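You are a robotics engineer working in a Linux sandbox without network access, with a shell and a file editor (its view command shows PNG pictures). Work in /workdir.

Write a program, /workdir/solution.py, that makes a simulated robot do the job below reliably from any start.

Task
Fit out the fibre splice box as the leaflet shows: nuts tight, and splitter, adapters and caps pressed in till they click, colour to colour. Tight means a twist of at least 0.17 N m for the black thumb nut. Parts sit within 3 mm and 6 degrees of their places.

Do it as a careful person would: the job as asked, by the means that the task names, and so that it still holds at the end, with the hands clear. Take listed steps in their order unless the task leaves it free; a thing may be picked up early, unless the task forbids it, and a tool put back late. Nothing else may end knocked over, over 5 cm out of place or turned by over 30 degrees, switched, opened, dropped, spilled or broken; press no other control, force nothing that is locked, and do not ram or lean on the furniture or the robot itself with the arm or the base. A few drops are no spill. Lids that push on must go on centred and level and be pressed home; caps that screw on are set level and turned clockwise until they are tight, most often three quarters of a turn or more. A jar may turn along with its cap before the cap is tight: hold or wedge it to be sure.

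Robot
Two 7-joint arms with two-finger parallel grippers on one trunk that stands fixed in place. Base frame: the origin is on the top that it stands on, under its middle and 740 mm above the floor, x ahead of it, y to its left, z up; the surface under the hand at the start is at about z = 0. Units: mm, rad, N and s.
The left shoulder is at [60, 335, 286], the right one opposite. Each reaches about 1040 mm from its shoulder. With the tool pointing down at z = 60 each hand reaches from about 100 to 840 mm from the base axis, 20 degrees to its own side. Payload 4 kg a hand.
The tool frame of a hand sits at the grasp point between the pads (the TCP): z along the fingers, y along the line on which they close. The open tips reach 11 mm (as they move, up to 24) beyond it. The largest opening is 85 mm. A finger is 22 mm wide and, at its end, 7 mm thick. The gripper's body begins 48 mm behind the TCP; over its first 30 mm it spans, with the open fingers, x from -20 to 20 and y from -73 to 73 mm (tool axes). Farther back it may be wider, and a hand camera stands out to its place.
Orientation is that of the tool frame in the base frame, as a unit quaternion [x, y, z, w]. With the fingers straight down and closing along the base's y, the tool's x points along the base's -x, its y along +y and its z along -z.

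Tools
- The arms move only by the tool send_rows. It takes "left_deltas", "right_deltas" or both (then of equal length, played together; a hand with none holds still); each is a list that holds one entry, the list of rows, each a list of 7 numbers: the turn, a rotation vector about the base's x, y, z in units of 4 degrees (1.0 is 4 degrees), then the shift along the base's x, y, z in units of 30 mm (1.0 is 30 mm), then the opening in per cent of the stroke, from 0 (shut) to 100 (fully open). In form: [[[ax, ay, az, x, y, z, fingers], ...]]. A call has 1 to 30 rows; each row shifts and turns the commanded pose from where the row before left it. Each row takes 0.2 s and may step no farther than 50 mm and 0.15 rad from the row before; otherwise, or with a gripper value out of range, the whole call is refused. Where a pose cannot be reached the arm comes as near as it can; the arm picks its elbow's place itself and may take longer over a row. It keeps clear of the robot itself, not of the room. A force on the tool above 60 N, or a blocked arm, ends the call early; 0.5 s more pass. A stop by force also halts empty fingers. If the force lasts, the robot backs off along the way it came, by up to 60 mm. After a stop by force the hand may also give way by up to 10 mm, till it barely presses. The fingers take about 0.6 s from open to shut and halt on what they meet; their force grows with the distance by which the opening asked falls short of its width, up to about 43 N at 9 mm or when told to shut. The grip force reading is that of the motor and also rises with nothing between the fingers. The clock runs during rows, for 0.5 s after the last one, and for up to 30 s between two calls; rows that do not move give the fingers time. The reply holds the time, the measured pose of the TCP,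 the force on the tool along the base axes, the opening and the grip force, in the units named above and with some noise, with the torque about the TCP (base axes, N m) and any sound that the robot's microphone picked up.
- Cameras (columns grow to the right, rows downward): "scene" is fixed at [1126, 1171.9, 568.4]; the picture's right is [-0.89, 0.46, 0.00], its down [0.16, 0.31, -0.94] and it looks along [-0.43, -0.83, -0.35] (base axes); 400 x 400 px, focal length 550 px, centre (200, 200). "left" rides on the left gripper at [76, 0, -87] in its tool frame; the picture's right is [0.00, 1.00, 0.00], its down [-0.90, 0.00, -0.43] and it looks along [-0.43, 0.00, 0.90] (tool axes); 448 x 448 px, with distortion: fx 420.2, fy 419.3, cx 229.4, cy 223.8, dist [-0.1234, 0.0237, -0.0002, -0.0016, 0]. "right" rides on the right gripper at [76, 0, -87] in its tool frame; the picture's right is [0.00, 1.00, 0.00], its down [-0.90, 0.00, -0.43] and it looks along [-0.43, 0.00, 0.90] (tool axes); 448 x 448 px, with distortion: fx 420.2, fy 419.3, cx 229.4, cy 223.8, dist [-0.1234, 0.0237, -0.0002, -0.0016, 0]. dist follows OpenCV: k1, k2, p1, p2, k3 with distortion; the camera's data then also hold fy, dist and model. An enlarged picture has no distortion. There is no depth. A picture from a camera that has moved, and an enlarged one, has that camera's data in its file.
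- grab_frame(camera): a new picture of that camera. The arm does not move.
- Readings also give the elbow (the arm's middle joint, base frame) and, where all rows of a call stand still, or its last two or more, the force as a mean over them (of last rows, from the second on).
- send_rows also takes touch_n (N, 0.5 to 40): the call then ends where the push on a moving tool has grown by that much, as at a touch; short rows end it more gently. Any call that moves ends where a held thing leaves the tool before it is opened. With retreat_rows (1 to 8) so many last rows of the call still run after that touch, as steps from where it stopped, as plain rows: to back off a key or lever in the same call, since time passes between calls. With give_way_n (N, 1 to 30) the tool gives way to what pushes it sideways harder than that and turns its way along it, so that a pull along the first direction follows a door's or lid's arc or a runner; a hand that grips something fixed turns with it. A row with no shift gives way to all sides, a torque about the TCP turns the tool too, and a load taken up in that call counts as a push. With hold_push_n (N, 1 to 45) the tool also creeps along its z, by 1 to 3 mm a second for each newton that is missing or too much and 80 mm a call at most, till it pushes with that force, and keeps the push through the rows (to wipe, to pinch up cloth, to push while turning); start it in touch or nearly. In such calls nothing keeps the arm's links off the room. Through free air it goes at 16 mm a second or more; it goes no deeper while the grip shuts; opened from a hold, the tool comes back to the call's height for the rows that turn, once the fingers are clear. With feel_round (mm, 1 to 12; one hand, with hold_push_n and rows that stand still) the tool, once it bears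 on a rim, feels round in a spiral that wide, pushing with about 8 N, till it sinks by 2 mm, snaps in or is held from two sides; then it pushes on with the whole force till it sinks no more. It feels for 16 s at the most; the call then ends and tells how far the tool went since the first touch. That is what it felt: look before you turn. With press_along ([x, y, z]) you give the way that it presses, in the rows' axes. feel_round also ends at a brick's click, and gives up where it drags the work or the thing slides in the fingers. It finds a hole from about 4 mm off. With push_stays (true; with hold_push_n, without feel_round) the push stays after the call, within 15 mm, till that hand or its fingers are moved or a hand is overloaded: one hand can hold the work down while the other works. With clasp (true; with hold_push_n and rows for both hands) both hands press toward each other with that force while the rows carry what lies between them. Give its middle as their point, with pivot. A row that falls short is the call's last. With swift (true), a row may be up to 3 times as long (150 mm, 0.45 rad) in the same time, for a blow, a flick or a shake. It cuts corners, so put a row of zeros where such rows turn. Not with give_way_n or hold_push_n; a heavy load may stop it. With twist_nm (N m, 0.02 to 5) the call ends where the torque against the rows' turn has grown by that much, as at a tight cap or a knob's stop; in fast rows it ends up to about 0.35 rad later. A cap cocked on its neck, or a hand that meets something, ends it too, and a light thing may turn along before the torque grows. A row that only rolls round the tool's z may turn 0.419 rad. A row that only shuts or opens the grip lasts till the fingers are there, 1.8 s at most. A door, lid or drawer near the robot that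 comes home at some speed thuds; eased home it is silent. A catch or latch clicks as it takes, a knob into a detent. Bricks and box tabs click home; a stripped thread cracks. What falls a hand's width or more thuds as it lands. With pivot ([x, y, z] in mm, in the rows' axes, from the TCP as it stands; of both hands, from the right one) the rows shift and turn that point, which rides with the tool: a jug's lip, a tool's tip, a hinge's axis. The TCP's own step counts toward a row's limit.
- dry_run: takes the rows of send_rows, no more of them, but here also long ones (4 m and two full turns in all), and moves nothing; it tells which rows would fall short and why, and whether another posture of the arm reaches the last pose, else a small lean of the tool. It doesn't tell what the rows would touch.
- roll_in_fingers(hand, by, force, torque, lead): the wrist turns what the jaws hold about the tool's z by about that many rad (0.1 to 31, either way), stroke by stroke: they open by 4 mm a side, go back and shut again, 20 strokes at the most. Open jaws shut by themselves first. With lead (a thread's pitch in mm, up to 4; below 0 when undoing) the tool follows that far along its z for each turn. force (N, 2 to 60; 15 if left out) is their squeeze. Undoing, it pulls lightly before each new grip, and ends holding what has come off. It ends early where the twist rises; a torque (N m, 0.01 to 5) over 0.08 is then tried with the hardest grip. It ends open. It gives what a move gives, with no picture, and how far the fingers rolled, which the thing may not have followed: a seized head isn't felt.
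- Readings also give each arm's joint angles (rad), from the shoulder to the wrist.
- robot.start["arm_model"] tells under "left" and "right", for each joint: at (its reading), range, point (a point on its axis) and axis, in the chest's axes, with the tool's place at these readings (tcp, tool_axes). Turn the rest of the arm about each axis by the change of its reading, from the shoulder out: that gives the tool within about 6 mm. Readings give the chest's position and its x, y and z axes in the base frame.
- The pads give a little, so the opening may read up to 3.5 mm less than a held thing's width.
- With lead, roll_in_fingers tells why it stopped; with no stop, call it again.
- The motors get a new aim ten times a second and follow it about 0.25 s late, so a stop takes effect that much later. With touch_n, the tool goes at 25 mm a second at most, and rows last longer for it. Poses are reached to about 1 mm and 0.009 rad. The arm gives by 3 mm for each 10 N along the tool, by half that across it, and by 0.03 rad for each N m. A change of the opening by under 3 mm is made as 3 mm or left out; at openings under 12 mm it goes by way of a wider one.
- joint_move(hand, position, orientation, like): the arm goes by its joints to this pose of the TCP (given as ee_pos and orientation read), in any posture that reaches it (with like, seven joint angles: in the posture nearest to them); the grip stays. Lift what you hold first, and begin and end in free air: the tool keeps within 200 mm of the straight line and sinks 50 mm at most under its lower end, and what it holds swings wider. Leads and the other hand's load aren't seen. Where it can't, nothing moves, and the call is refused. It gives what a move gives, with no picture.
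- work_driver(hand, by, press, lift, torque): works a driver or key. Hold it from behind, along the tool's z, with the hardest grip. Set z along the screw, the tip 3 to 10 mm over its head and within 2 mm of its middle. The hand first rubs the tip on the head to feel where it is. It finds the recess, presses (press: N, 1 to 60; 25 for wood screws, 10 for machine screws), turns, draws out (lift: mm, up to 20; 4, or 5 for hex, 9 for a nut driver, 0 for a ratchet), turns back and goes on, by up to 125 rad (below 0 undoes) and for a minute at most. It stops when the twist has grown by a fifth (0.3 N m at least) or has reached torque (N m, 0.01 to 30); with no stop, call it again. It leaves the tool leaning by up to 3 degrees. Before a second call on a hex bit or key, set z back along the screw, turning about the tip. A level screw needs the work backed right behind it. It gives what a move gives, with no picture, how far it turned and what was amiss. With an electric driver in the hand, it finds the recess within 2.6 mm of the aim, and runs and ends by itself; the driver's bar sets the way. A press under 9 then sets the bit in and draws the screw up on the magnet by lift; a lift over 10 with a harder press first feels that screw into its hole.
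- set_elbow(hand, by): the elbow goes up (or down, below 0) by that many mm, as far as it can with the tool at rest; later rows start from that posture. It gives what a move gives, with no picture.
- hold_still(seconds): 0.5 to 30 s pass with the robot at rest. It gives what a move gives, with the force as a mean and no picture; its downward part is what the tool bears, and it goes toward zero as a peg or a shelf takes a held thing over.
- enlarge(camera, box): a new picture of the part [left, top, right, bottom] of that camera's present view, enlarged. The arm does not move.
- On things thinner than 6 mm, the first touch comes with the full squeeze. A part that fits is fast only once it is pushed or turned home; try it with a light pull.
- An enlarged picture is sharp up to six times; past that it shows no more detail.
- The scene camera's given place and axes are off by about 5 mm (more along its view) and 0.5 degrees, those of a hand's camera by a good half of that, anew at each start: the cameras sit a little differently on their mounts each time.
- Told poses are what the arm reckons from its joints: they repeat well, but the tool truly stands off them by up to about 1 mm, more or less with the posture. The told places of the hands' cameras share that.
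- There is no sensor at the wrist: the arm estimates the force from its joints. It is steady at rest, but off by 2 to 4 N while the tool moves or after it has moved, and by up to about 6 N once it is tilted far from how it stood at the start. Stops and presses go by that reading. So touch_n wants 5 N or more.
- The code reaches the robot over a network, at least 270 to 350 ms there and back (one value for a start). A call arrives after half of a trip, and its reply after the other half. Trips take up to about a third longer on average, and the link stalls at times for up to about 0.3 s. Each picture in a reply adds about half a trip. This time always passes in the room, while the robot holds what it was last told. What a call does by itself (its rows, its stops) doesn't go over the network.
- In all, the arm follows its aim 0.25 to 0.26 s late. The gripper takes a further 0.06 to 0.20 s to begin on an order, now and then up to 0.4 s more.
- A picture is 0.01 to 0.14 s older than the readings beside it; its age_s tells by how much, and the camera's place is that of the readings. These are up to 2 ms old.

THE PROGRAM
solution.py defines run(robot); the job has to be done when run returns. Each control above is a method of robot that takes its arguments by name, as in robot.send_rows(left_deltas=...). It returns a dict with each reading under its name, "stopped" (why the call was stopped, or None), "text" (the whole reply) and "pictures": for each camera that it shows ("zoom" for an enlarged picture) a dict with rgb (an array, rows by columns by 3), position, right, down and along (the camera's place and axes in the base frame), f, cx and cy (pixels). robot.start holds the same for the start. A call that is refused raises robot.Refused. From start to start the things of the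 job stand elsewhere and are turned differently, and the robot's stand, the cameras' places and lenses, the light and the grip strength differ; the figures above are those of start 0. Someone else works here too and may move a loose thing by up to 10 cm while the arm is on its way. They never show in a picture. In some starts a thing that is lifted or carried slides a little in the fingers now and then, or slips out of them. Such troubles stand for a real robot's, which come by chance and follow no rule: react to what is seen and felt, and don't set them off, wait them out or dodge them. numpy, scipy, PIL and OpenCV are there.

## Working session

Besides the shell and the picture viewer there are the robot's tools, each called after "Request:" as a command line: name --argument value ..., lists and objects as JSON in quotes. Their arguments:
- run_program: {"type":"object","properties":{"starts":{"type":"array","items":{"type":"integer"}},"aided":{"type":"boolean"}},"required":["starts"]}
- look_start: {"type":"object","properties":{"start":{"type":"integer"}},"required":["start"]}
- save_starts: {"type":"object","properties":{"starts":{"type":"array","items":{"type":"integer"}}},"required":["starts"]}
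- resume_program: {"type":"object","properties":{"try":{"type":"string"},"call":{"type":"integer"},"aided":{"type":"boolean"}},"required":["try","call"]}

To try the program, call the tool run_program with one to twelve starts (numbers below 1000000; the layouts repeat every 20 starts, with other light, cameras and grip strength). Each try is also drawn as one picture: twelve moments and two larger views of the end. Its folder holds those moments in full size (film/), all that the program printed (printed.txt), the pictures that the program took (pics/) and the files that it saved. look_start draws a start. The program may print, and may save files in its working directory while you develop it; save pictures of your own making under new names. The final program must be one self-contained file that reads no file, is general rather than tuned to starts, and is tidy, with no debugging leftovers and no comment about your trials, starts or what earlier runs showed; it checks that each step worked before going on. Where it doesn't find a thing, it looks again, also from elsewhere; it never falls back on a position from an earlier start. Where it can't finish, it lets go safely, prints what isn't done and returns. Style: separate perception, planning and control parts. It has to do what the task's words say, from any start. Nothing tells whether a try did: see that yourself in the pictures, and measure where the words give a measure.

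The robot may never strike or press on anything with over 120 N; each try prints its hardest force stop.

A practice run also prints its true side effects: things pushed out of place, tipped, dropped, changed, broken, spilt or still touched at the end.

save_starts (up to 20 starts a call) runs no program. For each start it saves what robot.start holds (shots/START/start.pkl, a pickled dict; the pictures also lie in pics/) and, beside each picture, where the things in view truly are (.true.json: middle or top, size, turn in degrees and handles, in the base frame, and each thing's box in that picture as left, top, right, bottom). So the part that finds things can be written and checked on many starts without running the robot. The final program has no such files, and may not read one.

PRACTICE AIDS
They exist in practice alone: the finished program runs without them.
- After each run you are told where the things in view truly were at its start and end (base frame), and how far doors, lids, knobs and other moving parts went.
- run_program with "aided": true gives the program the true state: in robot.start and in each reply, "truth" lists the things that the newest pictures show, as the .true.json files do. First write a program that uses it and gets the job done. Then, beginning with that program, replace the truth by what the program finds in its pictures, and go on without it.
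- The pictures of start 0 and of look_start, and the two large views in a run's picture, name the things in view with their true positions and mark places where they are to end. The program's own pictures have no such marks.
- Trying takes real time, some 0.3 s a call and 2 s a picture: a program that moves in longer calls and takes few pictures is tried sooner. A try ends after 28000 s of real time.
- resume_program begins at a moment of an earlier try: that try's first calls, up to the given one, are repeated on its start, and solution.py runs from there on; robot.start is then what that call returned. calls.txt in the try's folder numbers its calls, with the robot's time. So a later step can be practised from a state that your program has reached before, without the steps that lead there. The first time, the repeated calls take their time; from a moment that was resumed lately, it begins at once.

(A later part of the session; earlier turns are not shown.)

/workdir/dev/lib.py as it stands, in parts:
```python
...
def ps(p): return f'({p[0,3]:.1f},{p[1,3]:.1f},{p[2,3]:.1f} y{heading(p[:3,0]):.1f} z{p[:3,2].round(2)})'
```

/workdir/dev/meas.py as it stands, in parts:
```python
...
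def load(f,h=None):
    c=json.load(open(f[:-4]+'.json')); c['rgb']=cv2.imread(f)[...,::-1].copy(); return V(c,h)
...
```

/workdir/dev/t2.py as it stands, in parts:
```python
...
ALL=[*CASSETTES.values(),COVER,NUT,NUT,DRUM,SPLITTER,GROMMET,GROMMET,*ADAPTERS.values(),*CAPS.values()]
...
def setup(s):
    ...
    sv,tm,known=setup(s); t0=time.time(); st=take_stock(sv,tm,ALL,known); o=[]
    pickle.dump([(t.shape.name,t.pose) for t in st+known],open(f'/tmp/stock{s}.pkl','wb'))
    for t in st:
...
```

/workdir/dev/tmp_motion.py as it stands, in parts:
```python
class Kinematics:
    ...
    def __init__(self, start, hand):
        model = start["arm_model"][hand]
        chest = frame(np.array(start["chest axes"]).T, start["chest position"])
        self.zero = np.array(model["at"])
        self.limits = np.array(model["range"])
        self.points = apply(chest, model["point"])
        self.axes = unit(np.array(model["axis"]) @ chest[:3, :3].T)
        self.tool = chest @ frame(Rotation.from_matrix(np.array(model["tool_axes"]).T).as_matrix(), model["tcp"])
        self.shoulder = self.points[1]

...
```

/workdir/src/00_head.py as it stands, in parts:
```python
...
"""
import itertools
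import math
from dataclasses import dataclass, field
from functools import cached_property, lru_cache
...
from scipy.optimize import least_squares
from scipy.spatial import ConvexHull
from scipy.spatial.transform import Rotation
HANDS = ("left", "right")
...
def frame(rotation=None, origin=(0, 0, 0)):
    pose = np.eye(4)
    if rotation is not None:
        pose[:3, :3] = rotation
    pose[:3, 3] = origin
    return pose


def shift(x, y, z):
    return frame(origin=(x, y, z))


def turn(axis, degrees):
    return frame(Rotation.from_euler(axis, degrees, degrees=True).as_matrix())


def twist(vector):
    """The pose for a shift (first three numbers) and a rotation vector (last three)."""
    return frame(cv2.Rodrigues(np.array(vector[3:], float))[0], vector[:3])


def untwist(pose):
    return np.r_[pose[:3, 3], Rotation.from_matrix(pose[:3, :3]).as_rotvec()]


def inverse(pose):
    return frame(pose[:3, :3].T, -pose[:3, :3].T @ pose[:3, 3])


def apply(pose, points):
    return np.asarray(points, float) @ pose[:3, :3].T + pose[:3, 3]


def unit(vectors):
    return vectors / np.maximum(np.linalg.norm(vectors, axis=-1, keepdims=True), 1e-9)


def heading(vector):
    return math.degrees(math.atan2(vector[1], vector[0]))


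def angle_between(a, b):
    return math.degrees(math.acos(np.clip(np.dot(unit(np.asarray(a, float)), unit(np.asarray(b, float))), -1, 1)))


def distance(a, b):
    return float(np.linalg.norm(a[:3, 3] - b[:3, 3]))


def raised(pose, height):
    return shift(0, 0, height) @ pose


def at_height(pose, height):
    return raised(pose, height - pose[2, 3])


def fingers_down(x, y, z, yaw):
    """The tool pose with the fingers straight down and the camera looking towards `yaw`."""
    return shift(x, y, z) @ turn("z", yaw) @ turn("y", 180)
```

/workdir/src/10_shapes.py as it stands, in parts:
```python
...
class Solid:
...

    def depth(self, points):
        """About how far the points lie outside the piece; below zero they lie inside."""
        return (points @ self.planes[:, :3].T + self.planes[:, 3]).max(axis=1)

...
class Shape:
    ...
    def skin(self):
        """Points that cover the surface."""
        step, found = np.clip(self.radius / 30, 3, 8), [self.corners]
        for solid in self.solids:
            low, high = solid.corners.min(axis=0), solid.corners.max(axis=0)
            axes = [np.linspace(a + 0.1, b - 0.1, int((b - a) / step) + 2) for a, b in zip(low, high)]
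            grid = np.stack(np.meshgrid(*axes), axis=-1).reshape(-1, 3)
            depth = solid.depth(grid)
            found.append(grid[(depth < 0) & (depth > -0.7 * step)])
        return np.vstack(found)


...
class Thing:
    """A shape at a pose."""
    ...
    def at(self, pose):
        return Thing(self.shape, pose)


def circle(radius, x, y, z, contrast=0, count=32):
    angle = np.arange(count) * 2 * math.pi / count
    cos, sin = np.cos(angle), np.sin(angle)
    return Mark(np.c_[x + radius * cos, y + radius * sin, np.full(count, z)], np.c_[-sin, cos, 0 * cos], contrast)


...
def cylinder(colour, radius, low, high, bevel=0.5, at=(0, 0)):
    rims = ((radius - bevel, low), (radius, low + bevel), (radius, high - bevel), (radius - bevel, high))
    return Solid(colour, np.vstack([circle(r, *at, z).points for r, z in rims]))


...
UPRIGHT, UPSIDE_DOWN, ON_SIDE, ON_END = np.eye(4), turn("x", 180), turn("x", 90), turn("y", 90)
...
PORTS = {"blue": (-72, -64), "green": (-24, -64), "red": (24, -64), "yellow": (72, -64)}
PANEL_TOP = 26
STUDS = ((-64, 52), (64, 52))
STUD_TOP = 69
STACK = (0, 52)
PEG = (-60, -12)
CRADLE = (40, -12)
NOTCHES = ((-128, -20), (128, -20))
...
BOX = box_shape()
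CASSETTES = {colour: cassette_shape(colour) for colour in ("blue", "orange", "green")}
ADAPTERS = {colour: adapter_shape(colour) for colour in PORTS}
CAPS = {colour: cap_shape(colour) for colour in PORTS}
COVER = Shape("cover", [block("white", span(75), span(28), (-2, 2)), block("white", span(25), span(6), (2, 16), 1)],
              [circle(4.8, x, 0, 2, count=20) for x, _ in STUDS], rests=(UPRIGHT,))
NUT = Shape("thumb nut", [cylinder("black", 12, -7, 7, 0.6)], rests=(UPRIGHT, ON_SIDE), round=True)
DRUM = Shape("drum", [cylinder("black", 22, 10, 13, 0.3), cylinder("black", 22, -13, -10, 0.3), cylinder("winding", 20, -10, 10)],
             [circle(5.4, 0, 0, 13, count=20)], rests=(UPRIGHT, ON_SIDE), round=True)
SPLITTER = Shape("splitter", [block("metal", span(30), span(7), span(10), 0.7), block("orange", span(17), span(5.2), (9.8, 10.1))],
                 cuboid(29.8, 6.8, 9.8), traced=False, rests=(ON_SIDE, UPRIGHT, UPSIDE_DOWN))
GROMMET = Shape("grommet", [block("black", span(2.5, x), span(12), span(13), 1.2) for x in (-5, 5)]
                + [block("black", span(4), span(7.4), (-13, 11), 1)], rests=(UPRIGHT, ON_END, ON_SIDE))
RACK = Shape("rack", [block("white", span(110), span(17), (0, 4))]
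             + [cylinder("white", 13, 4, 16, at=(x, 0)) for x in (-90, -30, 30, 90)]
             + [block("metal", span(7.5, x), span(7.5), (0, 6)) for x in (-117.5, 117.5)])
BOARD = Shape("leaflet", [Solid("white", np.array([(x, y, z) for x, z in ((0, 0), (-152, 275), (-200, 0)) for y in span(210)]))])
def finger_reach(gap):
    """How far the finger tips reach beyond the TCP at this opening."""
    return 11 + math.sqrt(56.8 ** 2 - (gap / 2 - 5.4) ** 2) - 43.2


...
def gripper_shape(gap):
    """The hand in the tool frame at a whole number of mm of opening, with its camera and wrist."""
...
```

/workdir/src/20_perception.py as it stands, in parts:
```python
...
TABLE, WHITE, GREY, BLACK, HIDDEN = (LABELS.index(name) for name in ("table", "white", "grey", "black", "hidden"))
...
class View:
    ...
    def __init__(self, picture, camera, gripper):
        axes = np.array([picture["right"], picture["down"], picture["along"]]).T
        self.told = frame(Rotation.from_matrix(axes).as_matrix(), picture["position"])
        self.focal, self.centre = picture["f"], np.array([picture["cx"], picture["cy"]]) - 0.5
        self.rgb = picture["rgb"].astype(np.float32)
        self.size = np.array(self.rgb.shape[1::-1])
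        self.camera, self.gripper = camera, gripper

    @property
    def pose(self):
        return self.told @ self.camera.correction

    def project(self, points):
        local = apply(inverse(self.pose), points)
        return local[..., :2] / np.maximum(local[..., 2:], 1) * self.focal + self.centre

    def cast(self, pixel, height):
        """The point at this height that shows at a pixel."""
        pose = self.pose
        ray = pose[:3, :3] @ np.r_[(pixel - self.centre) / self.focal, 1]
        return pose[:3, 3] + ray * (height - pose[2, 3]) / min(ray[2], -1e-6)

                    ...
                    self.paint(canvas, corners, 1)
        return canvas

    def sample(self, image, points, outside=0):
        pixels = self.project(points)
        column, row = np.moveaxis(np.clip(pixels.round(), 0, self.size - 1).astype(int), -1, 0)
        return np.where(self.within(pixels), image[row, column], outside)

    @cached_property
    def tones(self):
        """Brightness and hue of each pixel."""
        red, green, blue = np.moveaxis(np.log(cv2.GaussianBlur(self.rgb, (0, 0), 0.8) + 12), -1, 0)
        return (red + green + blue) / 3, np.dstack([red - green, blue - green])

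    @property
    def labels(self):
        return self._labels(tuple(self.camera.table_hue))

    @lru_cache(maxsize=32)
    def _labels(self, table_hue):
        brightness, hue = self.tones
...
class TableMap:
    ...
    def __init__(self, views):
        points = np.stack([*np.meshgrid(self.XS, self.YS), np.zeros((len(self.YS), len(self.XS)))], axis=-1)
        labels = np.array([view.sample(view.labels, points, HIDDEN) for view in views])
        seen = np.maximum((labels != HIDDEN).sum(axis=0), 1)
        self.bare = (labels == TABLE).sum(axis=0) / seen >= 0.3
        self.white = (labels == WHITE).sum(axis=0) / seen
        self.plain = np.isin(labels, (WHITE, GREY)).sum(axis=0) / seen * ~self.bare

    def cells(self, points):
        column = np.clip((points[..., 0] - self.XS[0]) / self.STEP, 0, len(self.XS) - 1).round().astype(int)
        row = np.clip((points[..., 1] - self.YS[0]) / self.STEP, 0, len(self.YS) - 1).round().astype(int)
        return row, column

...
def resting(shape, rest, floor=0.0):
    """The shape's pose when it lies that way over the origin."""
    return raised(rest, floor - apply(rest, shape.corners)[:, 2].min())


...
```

Request:
run_program --starts '[0]'

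```text
start 0: the program ran to its end; ended at 6 s after 8 calls; force stops 0; side effects: none; picture: runs/010_start0/film.png
truly, at the start (base frame, mm): splice box base middle [490.0, -20.0, 35.0], turned 90.0 degrees; cable grommet middle [373.0, 197.0, 13.0], turned 169.0 degrees; cable grommet middle [431.0, 420.0, 13.0], turned 7.0 degrees; slack fibre drum middle [653.0, -170.0, 13.0], turned -154.0 degrees; blue splice cassette middle [517.0, -301.0, 6.0], turned 111.0 degrees; orange splice cassette middle [343.0, -122.0, 6.0], turned 99.0 degrees; green splice cassette middle [626.0, -324.0, 6.0], turned 85.0 degrees; cassette cover middle [360.0, -374.0, 9.0], turned -25.0 degrees; blue bulkhead adapter middle [622.0, 415.0, 12.0], turned 14.0 degrees; blue sealing cap middle [506.0, 360.0, 9.0], turned -39.0 degrees; green bulkhead adapter middle [686.0, 60.0, 12.0], turned 21.0 degrees; green sealing cap middle [433.0, 307.0, 9.0], turned -123.0 degrees; red bulkhead adapter middle [628.0, 73.0, 12.0], turned -105.0 degrees; red sealing cap middle [630.0, -44.0, 9.0], turned -126.0 degrees; yellow bulkhead adapter middle [336.0, 95.0, 12.0], turned -22.0 degrees; yellow sealing cap middle [600.0, 240.0, 9.0], turned 81.0 degrees
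truly, at the end (base frame, mm): splice box base middle [490.0, -20.0, 35.0], turned 90.0 degrees; cable grommet middle [373.0, 197.0, 13.0], turned 169.0 degrees; cable grommet middle [431.0, 420.0, 13.0], turned 7.0 degrees; slack fibre drum middle [653.0, -170.0, 13.0], turned -154.0 degrees; blue splice cassette middle [517.0, -301.0, 6.0], turned 111.0 degrees; orange splice cassette middle [343.0, -122.0, 6.0], turned 99.0 degrees; green splice cassette middle [626.0, -324.0, 6.0], turned 85.0 degrees; cassette cover middle [360.0, -374.0, 9.0], turned -25.0 degrees; blue bulkhead adapter middle [622.0, 415.0, 12.0], turned 14.0 degrees; blue sealing cap middle [506.0, 360.0, 9.0], turned -39.0 degrees; green bulkhead adapter middle [686.0, 60.0, 12.0], turned 21.0 degrees; green sealing cap middle [433.0, 307.0, 9.0], turned -123.0 degrees; red bulkhead adapter middle [628.0, 73.0, 12.0], turned -105.0 degrees; red sealing cap middle [630.0, -44.0, 9.0], turned -126.0 degrees; yellow bulkhead adapter middle [336.0, 95.0, 12.0], turned -22.0 degrees; yellow sealing cap middle [600.0, 240.0, 9.0], turned 81.0 degrees
[495.0, -224.7, 273.2]
right_orientation: [0.0, 1.0, 0.0, 0.0]
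right_wrist_force: [-0.9, -0.5, -0.9]
right_torque: [0.21, -0.02, -0.01]
right_finger_gap: 85.2
right_grip_force: 0.2
right_joint angles: [-0.089, 0.403, -0.476, 1.511, 0.19, 1.272, 2.731]
right_elbow: [221.3, -350.9, 674.0]
right hand out of reach, approached as far as the arm can: row 1
chest position: [-0.0, -0.2, 285.8]
chest axes: [[1.0, 0.0, 0.0], [0.0, 1.0, 0.0], [0.0, 0.0, 1.0]]
clock: 5.4
left_ee_pos: [417.7, 191.3, 328.1]
left_orientation: [0.001, 1.0, -0.001, 0.0]
left_wrist_force: [0.0, 0.0, 0.0]
left_mean force: [0.03, 0.01, -0.13]
left_torque: [0.0, -0.04, 0.01]
left_finger_gap: 0.0
left_grip_force: 34.7
left_joint angles: [-0.054, 0.218, -0.527, 1.576, 0.11, 1.377, 2.66]
left_elbow: [147.0, 341.0, 697.1]
right_ee_pos: [495.0, -224.8, 273.2]
right_orientation: [0.0, 1.0, 0.0, 0.001]
right_wrist_force: [-0.9, -0.5, -0.6]
right_mean force: [-0.78, -0.38, -0.69]
right_torque: [0.19, -0.03, -0.01]
right_finger_gap: 85.2
right_grip_force: 0.0
right_joint angles: [-0.091, 0.403, -0.478, 1.511, 0.19, 1.272, 2.73]
right_elbow: [221.3, -350.9, 674.0]
left joints allow a turn about the tool's z of: [1.396, -5.934]
chest position: [-0.0, -0.2, 285.8]
chest axes: [[1.0, 0.0, 0.0], [0.0, 1.0, 0.0], [0.0, 0.0, 1.0]]
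['stopped', 'text', 'clock', 'left_ee_pos', 'left_orientation', 'left_wrist_force', 'left_mean force', 'left_torque', 'left_finger_gap', 'left_grip_force', 'left_joint angles', 'left_elbow', 'right_ee_pos', 'right_orientation', 'right_wrist_force', 'right_mean force', 'right_torque', 'right_finger_gap', 'right_grip_force', 'right_joint angles', 'right_elbow', "left joints allow a turn about the tool's z of", 'chest position', 'chest axes', 'pictures']
{'position': array([341.9, 191.5, 414.2]), 'right': array([1.5e-03, 1.0e+00, 1.0e-04]), 'down': array([ 0.9022, -0.0014,  0.4313]), 'along': array([ 4.313e-01, -7.000e-04, -9.022e-01]), 'f': 420.2, 'cx': 229.4, 'cy': 223.8, 'fy': 419.3, 'dist': array([-0.1234,  0.0237, -0.0002, -0.0016,  0.    ]), 'model': 'radial', 'age_s': 0.03, 'rgb': (448, 448, 3)}
['stopped', 'text', '2.89 times; it has an f, cx and cy of its own', 'pictures'] 2.89 times; it has an f, cx and cy of its own
{'position': array([341.9, 191.5, 414.1]), 'right': array([ 0.0016,  1.    , -0.    ]), 'down': array([ 0.9021, -0.0014,  0.4315]), 'along': array([ 4.315e-01, -7.000e-04, -9.021e-01]), 'f': 1213.4, 'cx': 235.0, 'cy': -76.5, 'age_s': 0.046, 'rgb': (448, 448, 3)}
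```

```bash
cd /workdir; head -c 3000 runs/010_start0/printed.txt; cat runs/010_start0/calls.txt
```

```text
{'stopped': None, 'text': 'left hand would fall short: row 2 (row 2: joint 4 at its end (1 is at the shoulder); short by 223.0 mm and 0.0 rad; no clear posture reaches the last pose from here)', 'pictures': {}}
{'stopped': None, 'text': 'every row is in reach', 'every row is in reach': '', 'pictures': {}}
right hand would fall short: row 2 (row 2: joint 4 at its end (1 is at the shoulder); short by 124.0 mm and 0.0 rad; no clear posture reaches the last pose from here; it does with the tool turned by [0.0, 0.524, 0.0] rad about the base axes)
right hand would fall short: row 2 (row 2: the arm would meet the other arm; short by 111.0 mm and 0.0 rad; no clear posture reaches the last pose from here; it does with the tool turned by [0.524, 0.0, 0.0] rad about the base axes)
right hand would fall short: row 1 (row 1: joint 6, 7 at its end (1 is at the shoulder); short by 1.0 mm and 0.89 rad; another posture of the arm reaches the last pose)
clock: 3.8
left_ee_pos: [417.7, 191.4, 328.1]
left_orientation: [0.001, 1.0, 0.0, 0.0]
left_wrist_force: [-0.1, 0.0, 0.0]
left_torque: [-0.03, -0.02, -0.01]
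left_finger_gap: 85.2
left_grip_force: 0.0
left_joint angles: [-0.054, 0.218, -0.527, 1.576, 0.11, 1.377, 2.66]
left_elbow: [147.0, 341.0, 697.1]
right_ee_pos: [495.0, -224.7, 273.2]
right_orientation: [0.0, 1.0, 0.0, 0.0]
right_wrist_force: [-0.9, -0.5, -0.9]
right_torque: [0.21, -0.02, -0.01]
right_finger_gap: 85.2
right_grip_force: 0.2
right_joint angles: [-0.089, 0.403, -0.476, 1.511, 0.19, 1.272, 2.731]
right_elbow: [221.3, -350.9, 674.0]
right hand out of reach, approached as far as the arm can: row 1
chest position: [-0.0, -0.2, 285.8]
chest axes: [[1.0, 0.0, 0.0], [0.0, 1.0, 0.0], [0.0, 0.0, 1.0]]
clock: 5.4
left_ee_pos: [417.7, 191.3, 328.1]
left_orientation: [0.001, 1.0, -0.001, 0.0]
left_wrist_force: [0.0, 0.0, 0.0]
left_mean force: [0.03, 0.01, -0.13]
left_torque: [0.0, -0.04, 0.01]
left_finger_gap: 0.0
left_grip_force: 34.7
left_joint angles: [-0.054, 0.218, -0.527, 1.576, 0.11, 1.377, 2.66]
left_elbow: [147.0, 341.0, 697.1]
right_ee_pos: [495.0, -224.8, 273.2]
right_orientation: [0.0, 1.0, 0.0, 0.001]
right_wrist_force: [-0.9, -0.5, -0.6]
right_mean force: [-0.78, -0.38, -0.69]
right_torque: [0.19, -0.03, -0.01]
right_finger_gap: 85.2
right_grip_force: 0.0
right_joint angles: [-0.091, 0.403, -0.478, 1.511, 0.19, 1.272, 2.73]
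right_elbow: [221.3, -350.9, 674.0]
left joints allow a turn about the tool's z of: [1.396, -5.934]
chest position: [-0.0, -0.2, 285.8]
chest axes: [[1.0, 0.0, 0.0], [0.0, 1.0, 0.0], [0.0, 0.0, 1.0]]
['stopped', 'text', 'clock', 'left_ee_pos', 'left_orientation', 'left_wrist_force', 'left_mean force', 'left_torque', 'left_finger_gap', 'left_grip_force', 'left_joint angles', 'left_elbow', 'right_ee_pos', 'right_orientation', 'right_wrist_force', 'right_mean force', 'right_torque', 'right_finger_gap', 'right_grip_force', 'right_joint angles', 'right_elbow', "left joints allow a turn about the tool's z of", 'chest position', 'ch1 0.2 s dry_run
2 0.5 s dry_run
3 0.8 s dry_run
4 1.2 s dry_run
5 1.5 s dry_run
6 3.8 s set_elbow
7 5.4 s send_rows
8 5.8 s enlarge
```

```bash
cd /workdir; cat > src/30_planning.py <<'E'

# ======================================================================================
# Planning
# ======================================================================================

@dataclass(eq=False)
class Step:
    """One part of the leaflet: where it goes in the box, and how it is fixed there."""
    shape: Shape
    seat: np.ndarray    # the part's pose in the box's frame
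    entry: float        # how far above its seat the part first meets the box
    fixing: str         # "lay", "press" or "screw"


def leaflet():
    steps = [Step(CASSETTES[colour], shift(*STACK, z), STUD_TOP + 6 - z, "lay")
             for colour, z in (("blue", 26), ("orange", 38), ("green", 50))]
    steps += [Step(COVER, shift(*STACK, 58), 13, "lay")]
    steps += [Step(NUT, shift(*stud, 67), 9, "screw") for stud in STUDS]
    steps += [Step(DRUM, shift(*PEG, 17), 20, "lay"), Step(SPLITTER, shift(*CRADLE, 14), 7, "press")]
    steps += [Step(GROMMET, shift(*notch, 17), 16, "lay") for notch in NOTCHES]
    steps += [Step(ADAPTERS[colour], shift(*port, PANEL_TOP + 6), 12, "press") for colour, port in PORTS.items()]
    return steps + [Step(CAPS[colour], shift(*port, PANEL_TOP + 20.5), 11, "press") for colour, port in PORTS.items()]


# ---- What an arm can reach ----

class Reach:
    """An arm's kinematics with the elbow up, which is enough to tell the poses that it can take."""

    def __init__(self, start, hand):
        model = start["arm_model"][hand]
        chest = frame(np.array(start["chest axes"]).T, start["chest position"])
        chain = apply(chest, [*np.array(model["point"])[[1, 3, 5]], model["tcp"]])
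        self.shoulder = chain[0]
        self.upper, self.fore, self.hand = np.linalg.norm(np.diff(chain, axis=0), axis=1)
        self.side = np.sign(self.shoulder[1])

    def joints(self, pose):
        """The angles of the shoulder's lift, the elbow, and the wrist's roll, bend and spin, or None."""
        x, y, z = apply(pose, (0, 0, -self.hand)) - self.shoulder
        cosine = (x * x + y * y + z * z - self.upper ** 2 - self.fore ** 2) / (2 * self.upper * self.fore)
        if abs(cosine) >= 1:
            return None
        elbow = math.acos(cosine)
        lift = math.atan2(math.hypot(x, y), z) - math.atan2(self.fore * math.sin(elbow), self.upper + self.fore * cosine)
        forearm = twist([0, 0, 0, 0, 0, math.atan2(y, x)]) @ twist([0, 0, 0, 0, lift + elbow, 0])
        wrist = forearm[:3, :3].T @ pose[:3, :3]
        return (lift, elbow, math.atan2(wrist[1, 2], wrist[0, 2]), math.acos(np.clip(wrist[2, 2], -1, 1)),
                math.atan2(-wrist[2, 1], wrist[2, 0]))

    def strain(self, pose, spin_limit=2.65):
        """Zero for a pose that is easy to take, more near the joints' ends, and infinite beyond them."""
        joints = self.joints(pose)
        if joints is None:
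            return math.inf
        lift, elbow, roll, bend, spin = joints
        spare = np.array([lift - 0.1, elbow - 0.3, 2.47 - elbow, 2.6 - abs(roll), bend - 0.2, 1.98 - bend, spin_limit - abs(spin)])
        return math.inf if spare.min() < 0 else float(np.maximum(0, 1 - spare / (0.2, 0.3, 0.15, 0.5, 0.3, 0.2, 0.6)).sum())

    def swing_and_yaw(self, pose, spin):
        """Splits a tool's turn into a lean and a yaw, and counts the yaw's full turns as the wrist's spin does."""
        axis = np.cross((0, 0, -1), pose[:3, 2])
        swing = unit(axis) * math.radians(angle_between((0, 0, -1), pose[:3, 2]))
        yaw = heading(twist([0, 0, 0, *-swing])[:3, :3] @ pose[:3, 0])
        expected = heading(apply(pose, (0, 0, -self.hand)) - self.shoulder) + 180 - math.degrees(spin)
        return np.r_[swing, yaw + 360 * round((expected - yaw) / 360)]


# ---- Keeping clear of things ----

class Room:
    """The things that are in the way, as a cloud of points."""

    def __init__(self, things):
        self.points = np.vstack([apply(thing.pose, thing.shape.skin) for thing in things])

    def clearance(self, thing, most=20):
        """About how near the thing comes to anything but the table, up to `most`."""
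        points = apply(inverse(thing.pose), self.points)
        for solid in thing.shape.solids:
            low, high = solid.bounds
            near = points[np.all((points > low - most) & (points < high + most), axis=1)]
            if len(near):
                most = min(most, solid.depth(near).min())
            if most < 0:
                break
        return most


def lowest(thing):
    return apply(thing.pose, thing.shape.corners)[:, 2].min()


def gripper(pose, gap):
    return Thing(gripper_shape(round(gap)), pose)


def backed(pose, length):
    """The tool pose drawn back along its fingers."""
    return pose @ shift(0, 0, -length)


# ---- Routes ----

ROW_SHIFT, ROW_TURN = 45, 8


def line(start, goal, row_shift=ROW_SHIFT):
    """The poses of a straight move, one for each row."""
    change = untwist(inverse(start) @ goal)
    count = max(1, math.ceil(distance(start, goal) / row_shift), math.ceil(math.degrees(np.linalg.norm(change[3:])) / ROW_TURN))
    return [start @ twist(change * k / count) for k in range(1, count + 1)]


def routes(reach, start, spin, goal, carried, room):
    """Ways from one pose in free air to another, the lowest first. `carried` are the things in the tool's frame."""
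    def clearance(pose):
        return min(min(room.clearance(thing), lowest(thing)) for thing in (item.at(pose @ item.pose) for item in carried))

    if reach.strain(goal, 2.9) == math.inf:
        return
    first, last = reach.swing_and_yaw(start, spin), reach.swing_and_yaw(goal, reach.joints(goal)[-1])
    needed = min(15, clearance(start) - 1, clearance(goal) - 1)
    turning = np.linalg.norm(np.degrees(last[:3] - first[:3])) + abs(last[3] - first[3])
    open_place = reach.shoulder[:2] + (420, -60 * reach.side)
    for height, detour in itertools.product((0, 130, 190, 260, 340), (False, True)):
        high = [at_height(pose, max(height, pose[2, 3])) for pose in (start, goal)]
        corners = [high[0][:3, 3], *[np.r_[open_place, max(high[0][2, 3], high[1][2, 3])]] * detour, high[1][:3, 3]]
        lengths = np.r_[0, np.cumsum(np.linalg.norm(np.diff(corners, axis=0), axis=1) + 1e-6)]
        shares = np.linspace(0, 1, max(math.ceil(lengths[-1] / ROW_SHIFT), math.ceil(turning / ROW_TURN), 1) + 1)[1:]
        across = []
        for share in shares:
            place = [np.interp(share * lengths[-1], lengths, column) for column in np.transpose(corners)]
            *swing, yaw = first + share * (last - first)
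            across.append(twist([*place, *swing]) @ fingers_down(0, 0, 0, yaw))
        rise = line(start, high[0]) + [high[0]] if distance(start, high[0]) > 1 else []
        fall = [high[1]] + line(high[1], goal) if distance(goal, high[1]) > 1 else []
        poses = rise + across + fall
        if all(reach.strain(pose, 4) < math.inf for pose in poses[2:]) and all(clearance(pose) >= needed for pose in poses):
            yield poses


# ---- Grips ----

@dataclass(eq=False)
class Grip:
    tool: np.ndarray    # the tool's pose in the part's frame
    width: float
    cost: float = 0.0
    may_lean: bool = True

    @property
    def from_above(self):
        """Whether the fingers point the way that the part goes into the box, give or take a little."""
        return self.tool[2, 2] < -0.97

    def turned(self, pose):
        return replace(self, tool=pose @ self.tool)

    def leaning(self, degrees):
        """The grip leant about its closing line, with the finger tips no deeper than before."""
        tip = finger_reach(self.width)
        lean = shift(0, 0, tip - 11 * abs(math.sin(math.radians(degrees)))) @ turn("y", degrees) @ shift(0, 0, -tip)
        return replace(self, tool=self.tool @ lean, cost=self.cost + abs(degrees) / 8)


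X, Y, Z = np.eye(3)


def pinch(width, closing, approach, depth, middle=(0, 0, 0), cost=0.0, may_lean=True):
    """The two grips whose finger tips reach `depth` past `middle`, with the camera on either side."""
    origin = middle + approach * (depth - finger_reach(width))
    return [Grip(frame(np.c_[np.cross(y, approach), y, approach], origin), width, cost, may_lean) for y in (closing, -closing)]


def side_pinches(width, depth, pad_end):
    """Grips on a round part that lies on its side: one that leaves its top to the other hand, and a plain one."""
    return pinch(width, X, -Y, depth, Z * (pad_end - 11), may_lean=False) + pinch(width, X, -Y, depth, cost=0.5)


def cassette_grips():
    return [grip for offset in (0, -15, 15, -30, 30) for approach in (-Z, Z)
            for grip in pinch(56, Y, approach, 4, X * offset, abs(offset) / 15)]


GRIPS = {
    "cassette": cassette_grips(),
    "cover": pinch(12, Y, -Z, -3.5) + pinch(50, X, -Z, -3.5, cost=2),
    "nut": pinch(24, Y, -Z, 4.5) + pinch(24, Y, -Z, -0.5, cost=2) + side_pinches(24, 8, -1.5),
    "drum": pinch(44, Y, -Z, 11) + pinch(44, Y, -Z, -2, cost=3) + side_pinches(44, 12, -1),
    "splitter": pinch(60, X, -Z, 1.5) + pinch(14, Y, -Z, 1.5, cost=1) + pinch(14, Y, Z, 7)
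                + pinch(20, Z, Y, 4.5) + pinch(20, Z, -Y, 4.5) + pinch(60, X, Y, 4.5, cost=2) + pinch(60, X, -Y, 4.5, cost=2),
    "grommet": pinch(15, X, -Z, 7) + pinch(24, Y, -Z, -4.5, cost=1.5) + pinch(15, X, -Z, -3, cost=1.5)
               + pinch(24, Y, X, 5, Z * -11, may_lean=False) + pinch(15, X, -Y, 8, Z * -11, may_lean=False),
    "adapter": pinch(14, Y, -Z, -6.8, may_lean=False) + pinch(24.5, Y, -Z, 4, cost=2) + pinch(16, Y, Z, -6.8) + side_pinches(24.5, 8, 4.5),
    "cap": pinch(21, Y, -Z, 5.5) + pinch(21, Y, -Z, -0.5, cost=2) + pinch(21, Y, Z, -1.5) + side_pinches(21, 7, -1.5),
}


def spins(shape, step=15):
    """The turns about its z that leave a part looking the same."""
    return [turn("z", degrees) for degrees in range(0, 360, step if shape.round else 180)]


def grips_along(shape, direction, least_cosine):
    """The shape's grips whose fingers point about this way in its frame."""
    grips = []
    for grip in GRIPS[shape.kind]:
        if shape.round and abs(grip.tool[2, 2]) > 0.9:
            grips += [grip.turned(turn("z", degrees)) for degrees in range(0, 180, 15)]
        elif shape.round:
            grips.append(grip.turned(turn("z", heading(direction) - heading(grip.tool[:3, 2]))))
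        else:
            grips.append(grip)
    return [grip for grip in grips if grip.tool[:3, 2] @ direction > least_cosine]


def roomy_opening(room, tool, width, plays=(14, 10, 7)):
    """The opening at which the fingers best go round a part, and a cost for how tight that is."""
    best = (width + plays[-1], math.inf)
    if lowest(gripper(tool, width)) > 1.2 and room.clearance(gripper(tool, width), 1) > 0.3:
        for play in plays:
            clearance = min(room.clearance(gripper(pose, width + play), 8) for pose in (tool, backed(tool, 25)))
            cost = 3 / min(clearance, play / 2 - 1) - 0.5 if clearance > 0.3 else math.inf
            if cost < best[1]:
                best = (width + play, cost)
            if clearance >= play / 2 - 1:
                break
    return best


LOOK_BACK = 85      # how far the hand stands back from a grip to look at the part
LOOK_HEIGHT = 125   # the TCP's height for a look at the box


def placings(reach, room, seat, shape, grip):
    """The tool poses that put the held part on its seat, with their costs, the best first."""
    found = []
    for spin in spins(shape) if grip.from_above else ():
        tool = seat @ spin @ grip.tool
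        strain = reach.strain(tool) + reach.strain(at_height(tool, LOOK_HEIGHT))
        if strain < math.inf:
            found.append((strain + 0.1 * abs(reach.joints(tool)[-1]), tool))
    found.sort(key=lambda option: option[0])
    return ((cost, tool) for cost, tool in found if roomy_opening(room, tool, grip.width, (8,))[1] < 4)


def handover_grips(shape, grip):
    """The grips that the other hand can take on a held part, the best first."""
    giver = Room([gripper(grip.tool, grip.width)])
    found = []
    for other in GRIPS[shape.kind]:
        for option in [other.turned(spin) for spin in spins(shape, 90)[:2]] if shape.round else [other]:
            if option.tool[2, 2] < min(grip.tool[2, 2], 0) - 0.7:
                clearance = min(giver.clearance(gripper(backed(option.tool, back), option.width + 10), 2) for back in (0, 20, 50))
                crossed = abs(option.tool[:3, 1] @ grip.tool[:3, 1]) < 0.5
                if clearance > 0.8:
                    found.append((option.cost + crossed + option.tool[:3, 0] @ -grip.tool[:3, 2] * 0.5, option))
    return [option for _, option in sorted(found, key=lambda pair: pair[0])]


def handover_poses(giver, taker, room, places, grip, other):
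    """Poses of the part in which one arm can hand it to the other."""
    across, down = unit(grip.tool[:3, 2] - other.tool[:3, 2]), grip.tool[:3, 2] + other.tool[:3, 2]
    down = unit(down) if np.linalg.norm(down) > 0.3 else -grip.tool[:3, 0]
    axes = frame(np.c_[np.cross(-giver.side * across, -down), -giver.side * across, -down])
    for place, (yaw, pitch) in itertools.product(places, ((0, 0), (20, 0), (-20, 0), (0, -20))):
        pose = shift(*place) @ turn("z", yaw) @ turn("y", pitch) @ inverse(axes)
        tools = [(reach, backed(pose @ hold.tool, back)) for reach, hold in ((giver, grip), (taker, other)) for back in (0, LOOK_BACK)]
        if all(reach.strain(tool) < 0.8 for reach, tool in tools) and \
                all(min(room.clearance(gripper(tool, 70)), lowest(gripper(tool, 70))) >= 15 for _, tool in tools):
            yield pose


@dataclass(eq=False)
class Pick:
    hand: str
    grip: Grip
    tool: np.ndarray
    opening: float


def picks(thing, seat, reaches, room, poses):
    """The ways to pick a part up, the best first. `poses` tells where the hands are."""
    down = thing.pose[:3, :3].T @ -Z
    queue = []
    for plain in grips_along(thing.shape, down, 0.85):
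        for lean in (0, 10, -10, 20, -20, 30, -30, 40, -40) if plain.may_lean else (0,):
            grip = plain.leaning(lean)
            tool = thing.pose @ grip.tool
            tool = raised(tool, max(0, 2 - lowest(gripper(tool, grip.width))))
            for hand, reach in reaches.items():
                cost = grip.cost + reach.strain(tool) + reach.strain(backed(tool, LOOK_BACK))
                cost += angle_between(poses[hand][:3, 0], tool[:3, 0]) / 360 - reach.side * tool[1, 3] / 600
                if cost < math.inf:
                    queue.append((cost, len(queue), False, Pick(hand, replace(grip, tool=inverse(thing.pose) @ tool), tool, 0)))
    heapq.heapify(queue)
    while queue:
        cost, number, rated, pick = heapq.heappop(queue)
        if rated:
            yield pick
            continue
        pick.opening, tightness = roomy_opening(room, pick.tool, pick.grip.width)
        if tightness < math.inf:
            if next(placings(reaches[pick.hand], room, seat, thing.shape, pick.grip), None) is None:
                cost += 2 if handover_grips(thing.shape, pick.grip) else 5
            heapq.heappush(queue, (cost + tightness, number, True, pick))


def free_places(table, room, reach):
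    """Points on bare table in easy reach, the roomiest first."""
    inset = cv2.distanceTransform(table.bare.astype(np.uint8), cv2.DIST_L2, 3) * table.STEP
    points = np.array([(x, y * reach.side, 0) for x in range(330, 640, 20) for y in range(-120, 420, 20)], float)
    outer = cv2.distanceTransform(table.top.astype(np.uint8), cv2.DIST_L2, 3) * table.STEP
    gaps = cKDTree(room.points[:, :2]).query(points[:, :2])[0]
    rooms = np.minimum(gaps, outer[table.cells(points)] - 15)
    merit = np.minimum(rooms, 70) - 0.08 * np.linalg.norm(points[:, :2] - (480, 150 * reach.side), axis=1)
    return [points[k] for k in np.argsort(-merit) if rooms[k] > 25]


def settings_down(reach, room, places, shape, grip):
    """Poses in which the held part can be set down on the table, upright where the grip allows it."""
    rests = sorted(shape.rests, key=lambda rest: (rest @ grip.tool)[2, 2] - 0.3 * (rest is UPRIGHT))
    lying = resting(shape, rests[0])
    for place in places[:60]:
        poses = [shift(*place) @ turn("z", yaw) @ lying for yaw in range(0, 360, 30)]
        for pose in sorted(poses, key=lambda pose: reach.strain(pose @ grip.tool)):
            tool = pose @ grip.tool
            if reach.strain(tool) + reach.strain(raised(tool, LOOK_BACK)) < 1.5 and room.clearance(Thing(shape, pose)) >= 18 \
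                    and room.clearance(gripper(tool, grip.width + 14)) > 6:
                yield pose

E
python3 - <<'E'
p='/workdir/src/00_head.py'; s=open(p).read()
s=s.replace("import itertools","import heapq\nimport itertools").replace("import dataclass, field","import dataclass, field, replace").replace("import ConvexHull","import ConvexHull, cKDTree")
open(p,'w').write(s)
p='/workdir/src/10_shapes.py'; s=open(p).read()
s=s.replace('''    def depth(self, points):''','''    @cached_property
    def bounds(self):
        return self.corners.min(axis=0), self.corners.max(axis=0)

    def depth(self, points):''')
s=s.replace('''            low, high = solid.corners.min(axis=0), solid.corners.max(axis=0)
            axes = [np.linspace(a + 0.1, b - 0.1, int((b - a) / step) + 2) for a, b in zip(low, high)]''','''            axes = [np.linspace(a + 0.1, b - 0.1, int((b - a) / step) + 2) for a, b in zip(*solid.bounds)]''')
s=s.replace('''    @cached_property
    def corners(self):''','''    @property
    def kind(self):
        return self.name.split()[-1]

    @cached_property
    def corners(self):''')
s=s.replace('''NUT = Shape("thumb nut", [cylinder("black", 12, -7, 7, 0.6)], rests''','''NUT = Shape("thumb nut", [cylinder("black", 12, -7, 7, 0.6)], [circle(11.4, 0, 0, 7)], rests''')
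open(p,'w').write(s)
p='/workdir/src/20_perception.py'; s=open(p).read()
s=s.replace('''        self.white = (labels == WHITE).sum(axis=0) / seen
''','''        self.top = cv2.morphologyEx(cv2.morphologyEx(self.bare.astype(np.uint8), cv2.MORPH_OPEN, np.ones((3, 3))),
                                    cv2.MORPH_CLOSE, np.ones((31, 31)))
''')
open(p,'w').write(s)
p='/workdir/src/30_planning.py'; s=open(p).read()
s=s.replace('''    inset = cv2.distanceTransform(table.bare.astype(np.uint8), cv2.DIST_L2, 3) * table.STEP
''','').replace("table.top.astype(np.uint8)","table.top")
open(p,'w').write(s)
E
cat > dev/t3.py <<'E'
from t2 import *
SH={x.name:x for x in ALL+[BOX,BOARD,RACK]}
for s in map(int,sys.argv[1:]):
    st=[Thing(SH[n],p) for n,p in pickle.load(open(f'/tmp/stock{s}.pkl','rb'))]; start=pickle.load(open(f'../shots/{s}/start.pkl','rb'))
    R={h:Reach(start,h) for h in HANDS}; box=[t for t in st if t.shape is BOX][0]; poses={h:fingers_down(460,400*R[h].side,300,90*R[h].side) for h in HANDS}
    sv,tm,known=setup(s); o=[]; t0=time.time()
    for step in leaflet():
        t=[t for t in st if t.shape is step.shape and not hasattr(t,'done')][0]; st.remove(t); room=Room(st); seat=box.pose@step.seat
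        pk=next(picks(t,seat,R,room,poses),None)
        if pk is None: o.append(f'{t.shape.name} NOPICK {ps(t.pose)}')
        else:
            lean=angle_between(pk.tool[:3,2],-Z); d=''
            if next(placings(R[pk.hand],room,seat,t.shape,pk.grip),None) is None:
                hg=handover_grips(t.shape,pk.grip); pl=free_places(tm,room,R[pk.hand]); oh=HANDS[1-HANDS.index(pk.hand)]
                if hg:
                    hp=next(handover_poses(R[pk.hand],R[oh],room,[p+(0,0,110) for p in pl[:40]],pk.grip,hg[0]),None)
                    d='H' if hp is not None and next(placings(R[oh],room,seat,t.shape,hg[0]),None) else 'H-FAIL'
                    if t.shape is SPLITTER: o.append(f'station {hp is not None and hp[:3,3]}')
                else: d='R' if next(settings_down(R[pk.hand],room,pl,t.shape,pk.grip),None) is not None else 'R-FAIL'
            if lean>5 or d not in('','H') or pk.opening-pk.grip.width<10 or pk.grip.cost>0.4: o.append(f'{t.shape.name} {pk.hand[0]} lean{lean:.0f} w{pk.grip.width} play{pk.opening-pk.grip.width} {d}')
        n=Thing(t.shape,seat); n.done=1; st.append(n)
    print(s,round(time.time()-t0),o)
E
cd dev; python3 t3.py 1 2 5 7 9 10 13 14 18 19
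```

```text
1 4 ['station [570. 340. 110.]']
2 5 ['green cassette r lean10 w56 play14 ', 'thumb nut l lean10 w24 play14 ', 'station [510. 260. 110.]']
5 4 ['station [550. 400. 110.]', 'yellow adapter l lean10 w24.5 play14.0 H']
7 5 ['blue cassette r lean0 w56 play7 ', 'station [ 470. -240.  110.]', 'yellow adapter l lean20 w24.5 play10.0 R']
9 4 ['station [590. -40. 110.]']
10 4 ['blue cassette r lean0 w56 play7 ', 'station [370.  40. 110.]', 'grommet r lean10 w15 play14 ', 'blue adapter l lean20 w24.5 play14.0 H']
13 5 ['station [ 350. -120.  110.]', 'splitter l lean0 w20 play7 H', 'grommet l lean10 w15 play14 ', 'blue cap l lean10 w21 play14 ']
14 6 ['station [510. 280. 110.]']
18 5 ['station [450. 220. 110.]']
19 5 ['green cassette r lean10 w56 play14 ', 'station [ 510. -240.  110.]', 'splitter r lean10 w20 play14 H', 'grommet r lean20 w15 play14 R', 'grommet l lean10 w15 play14 ', 'green adapter l lean10 w24.5 play14.0 H']
```

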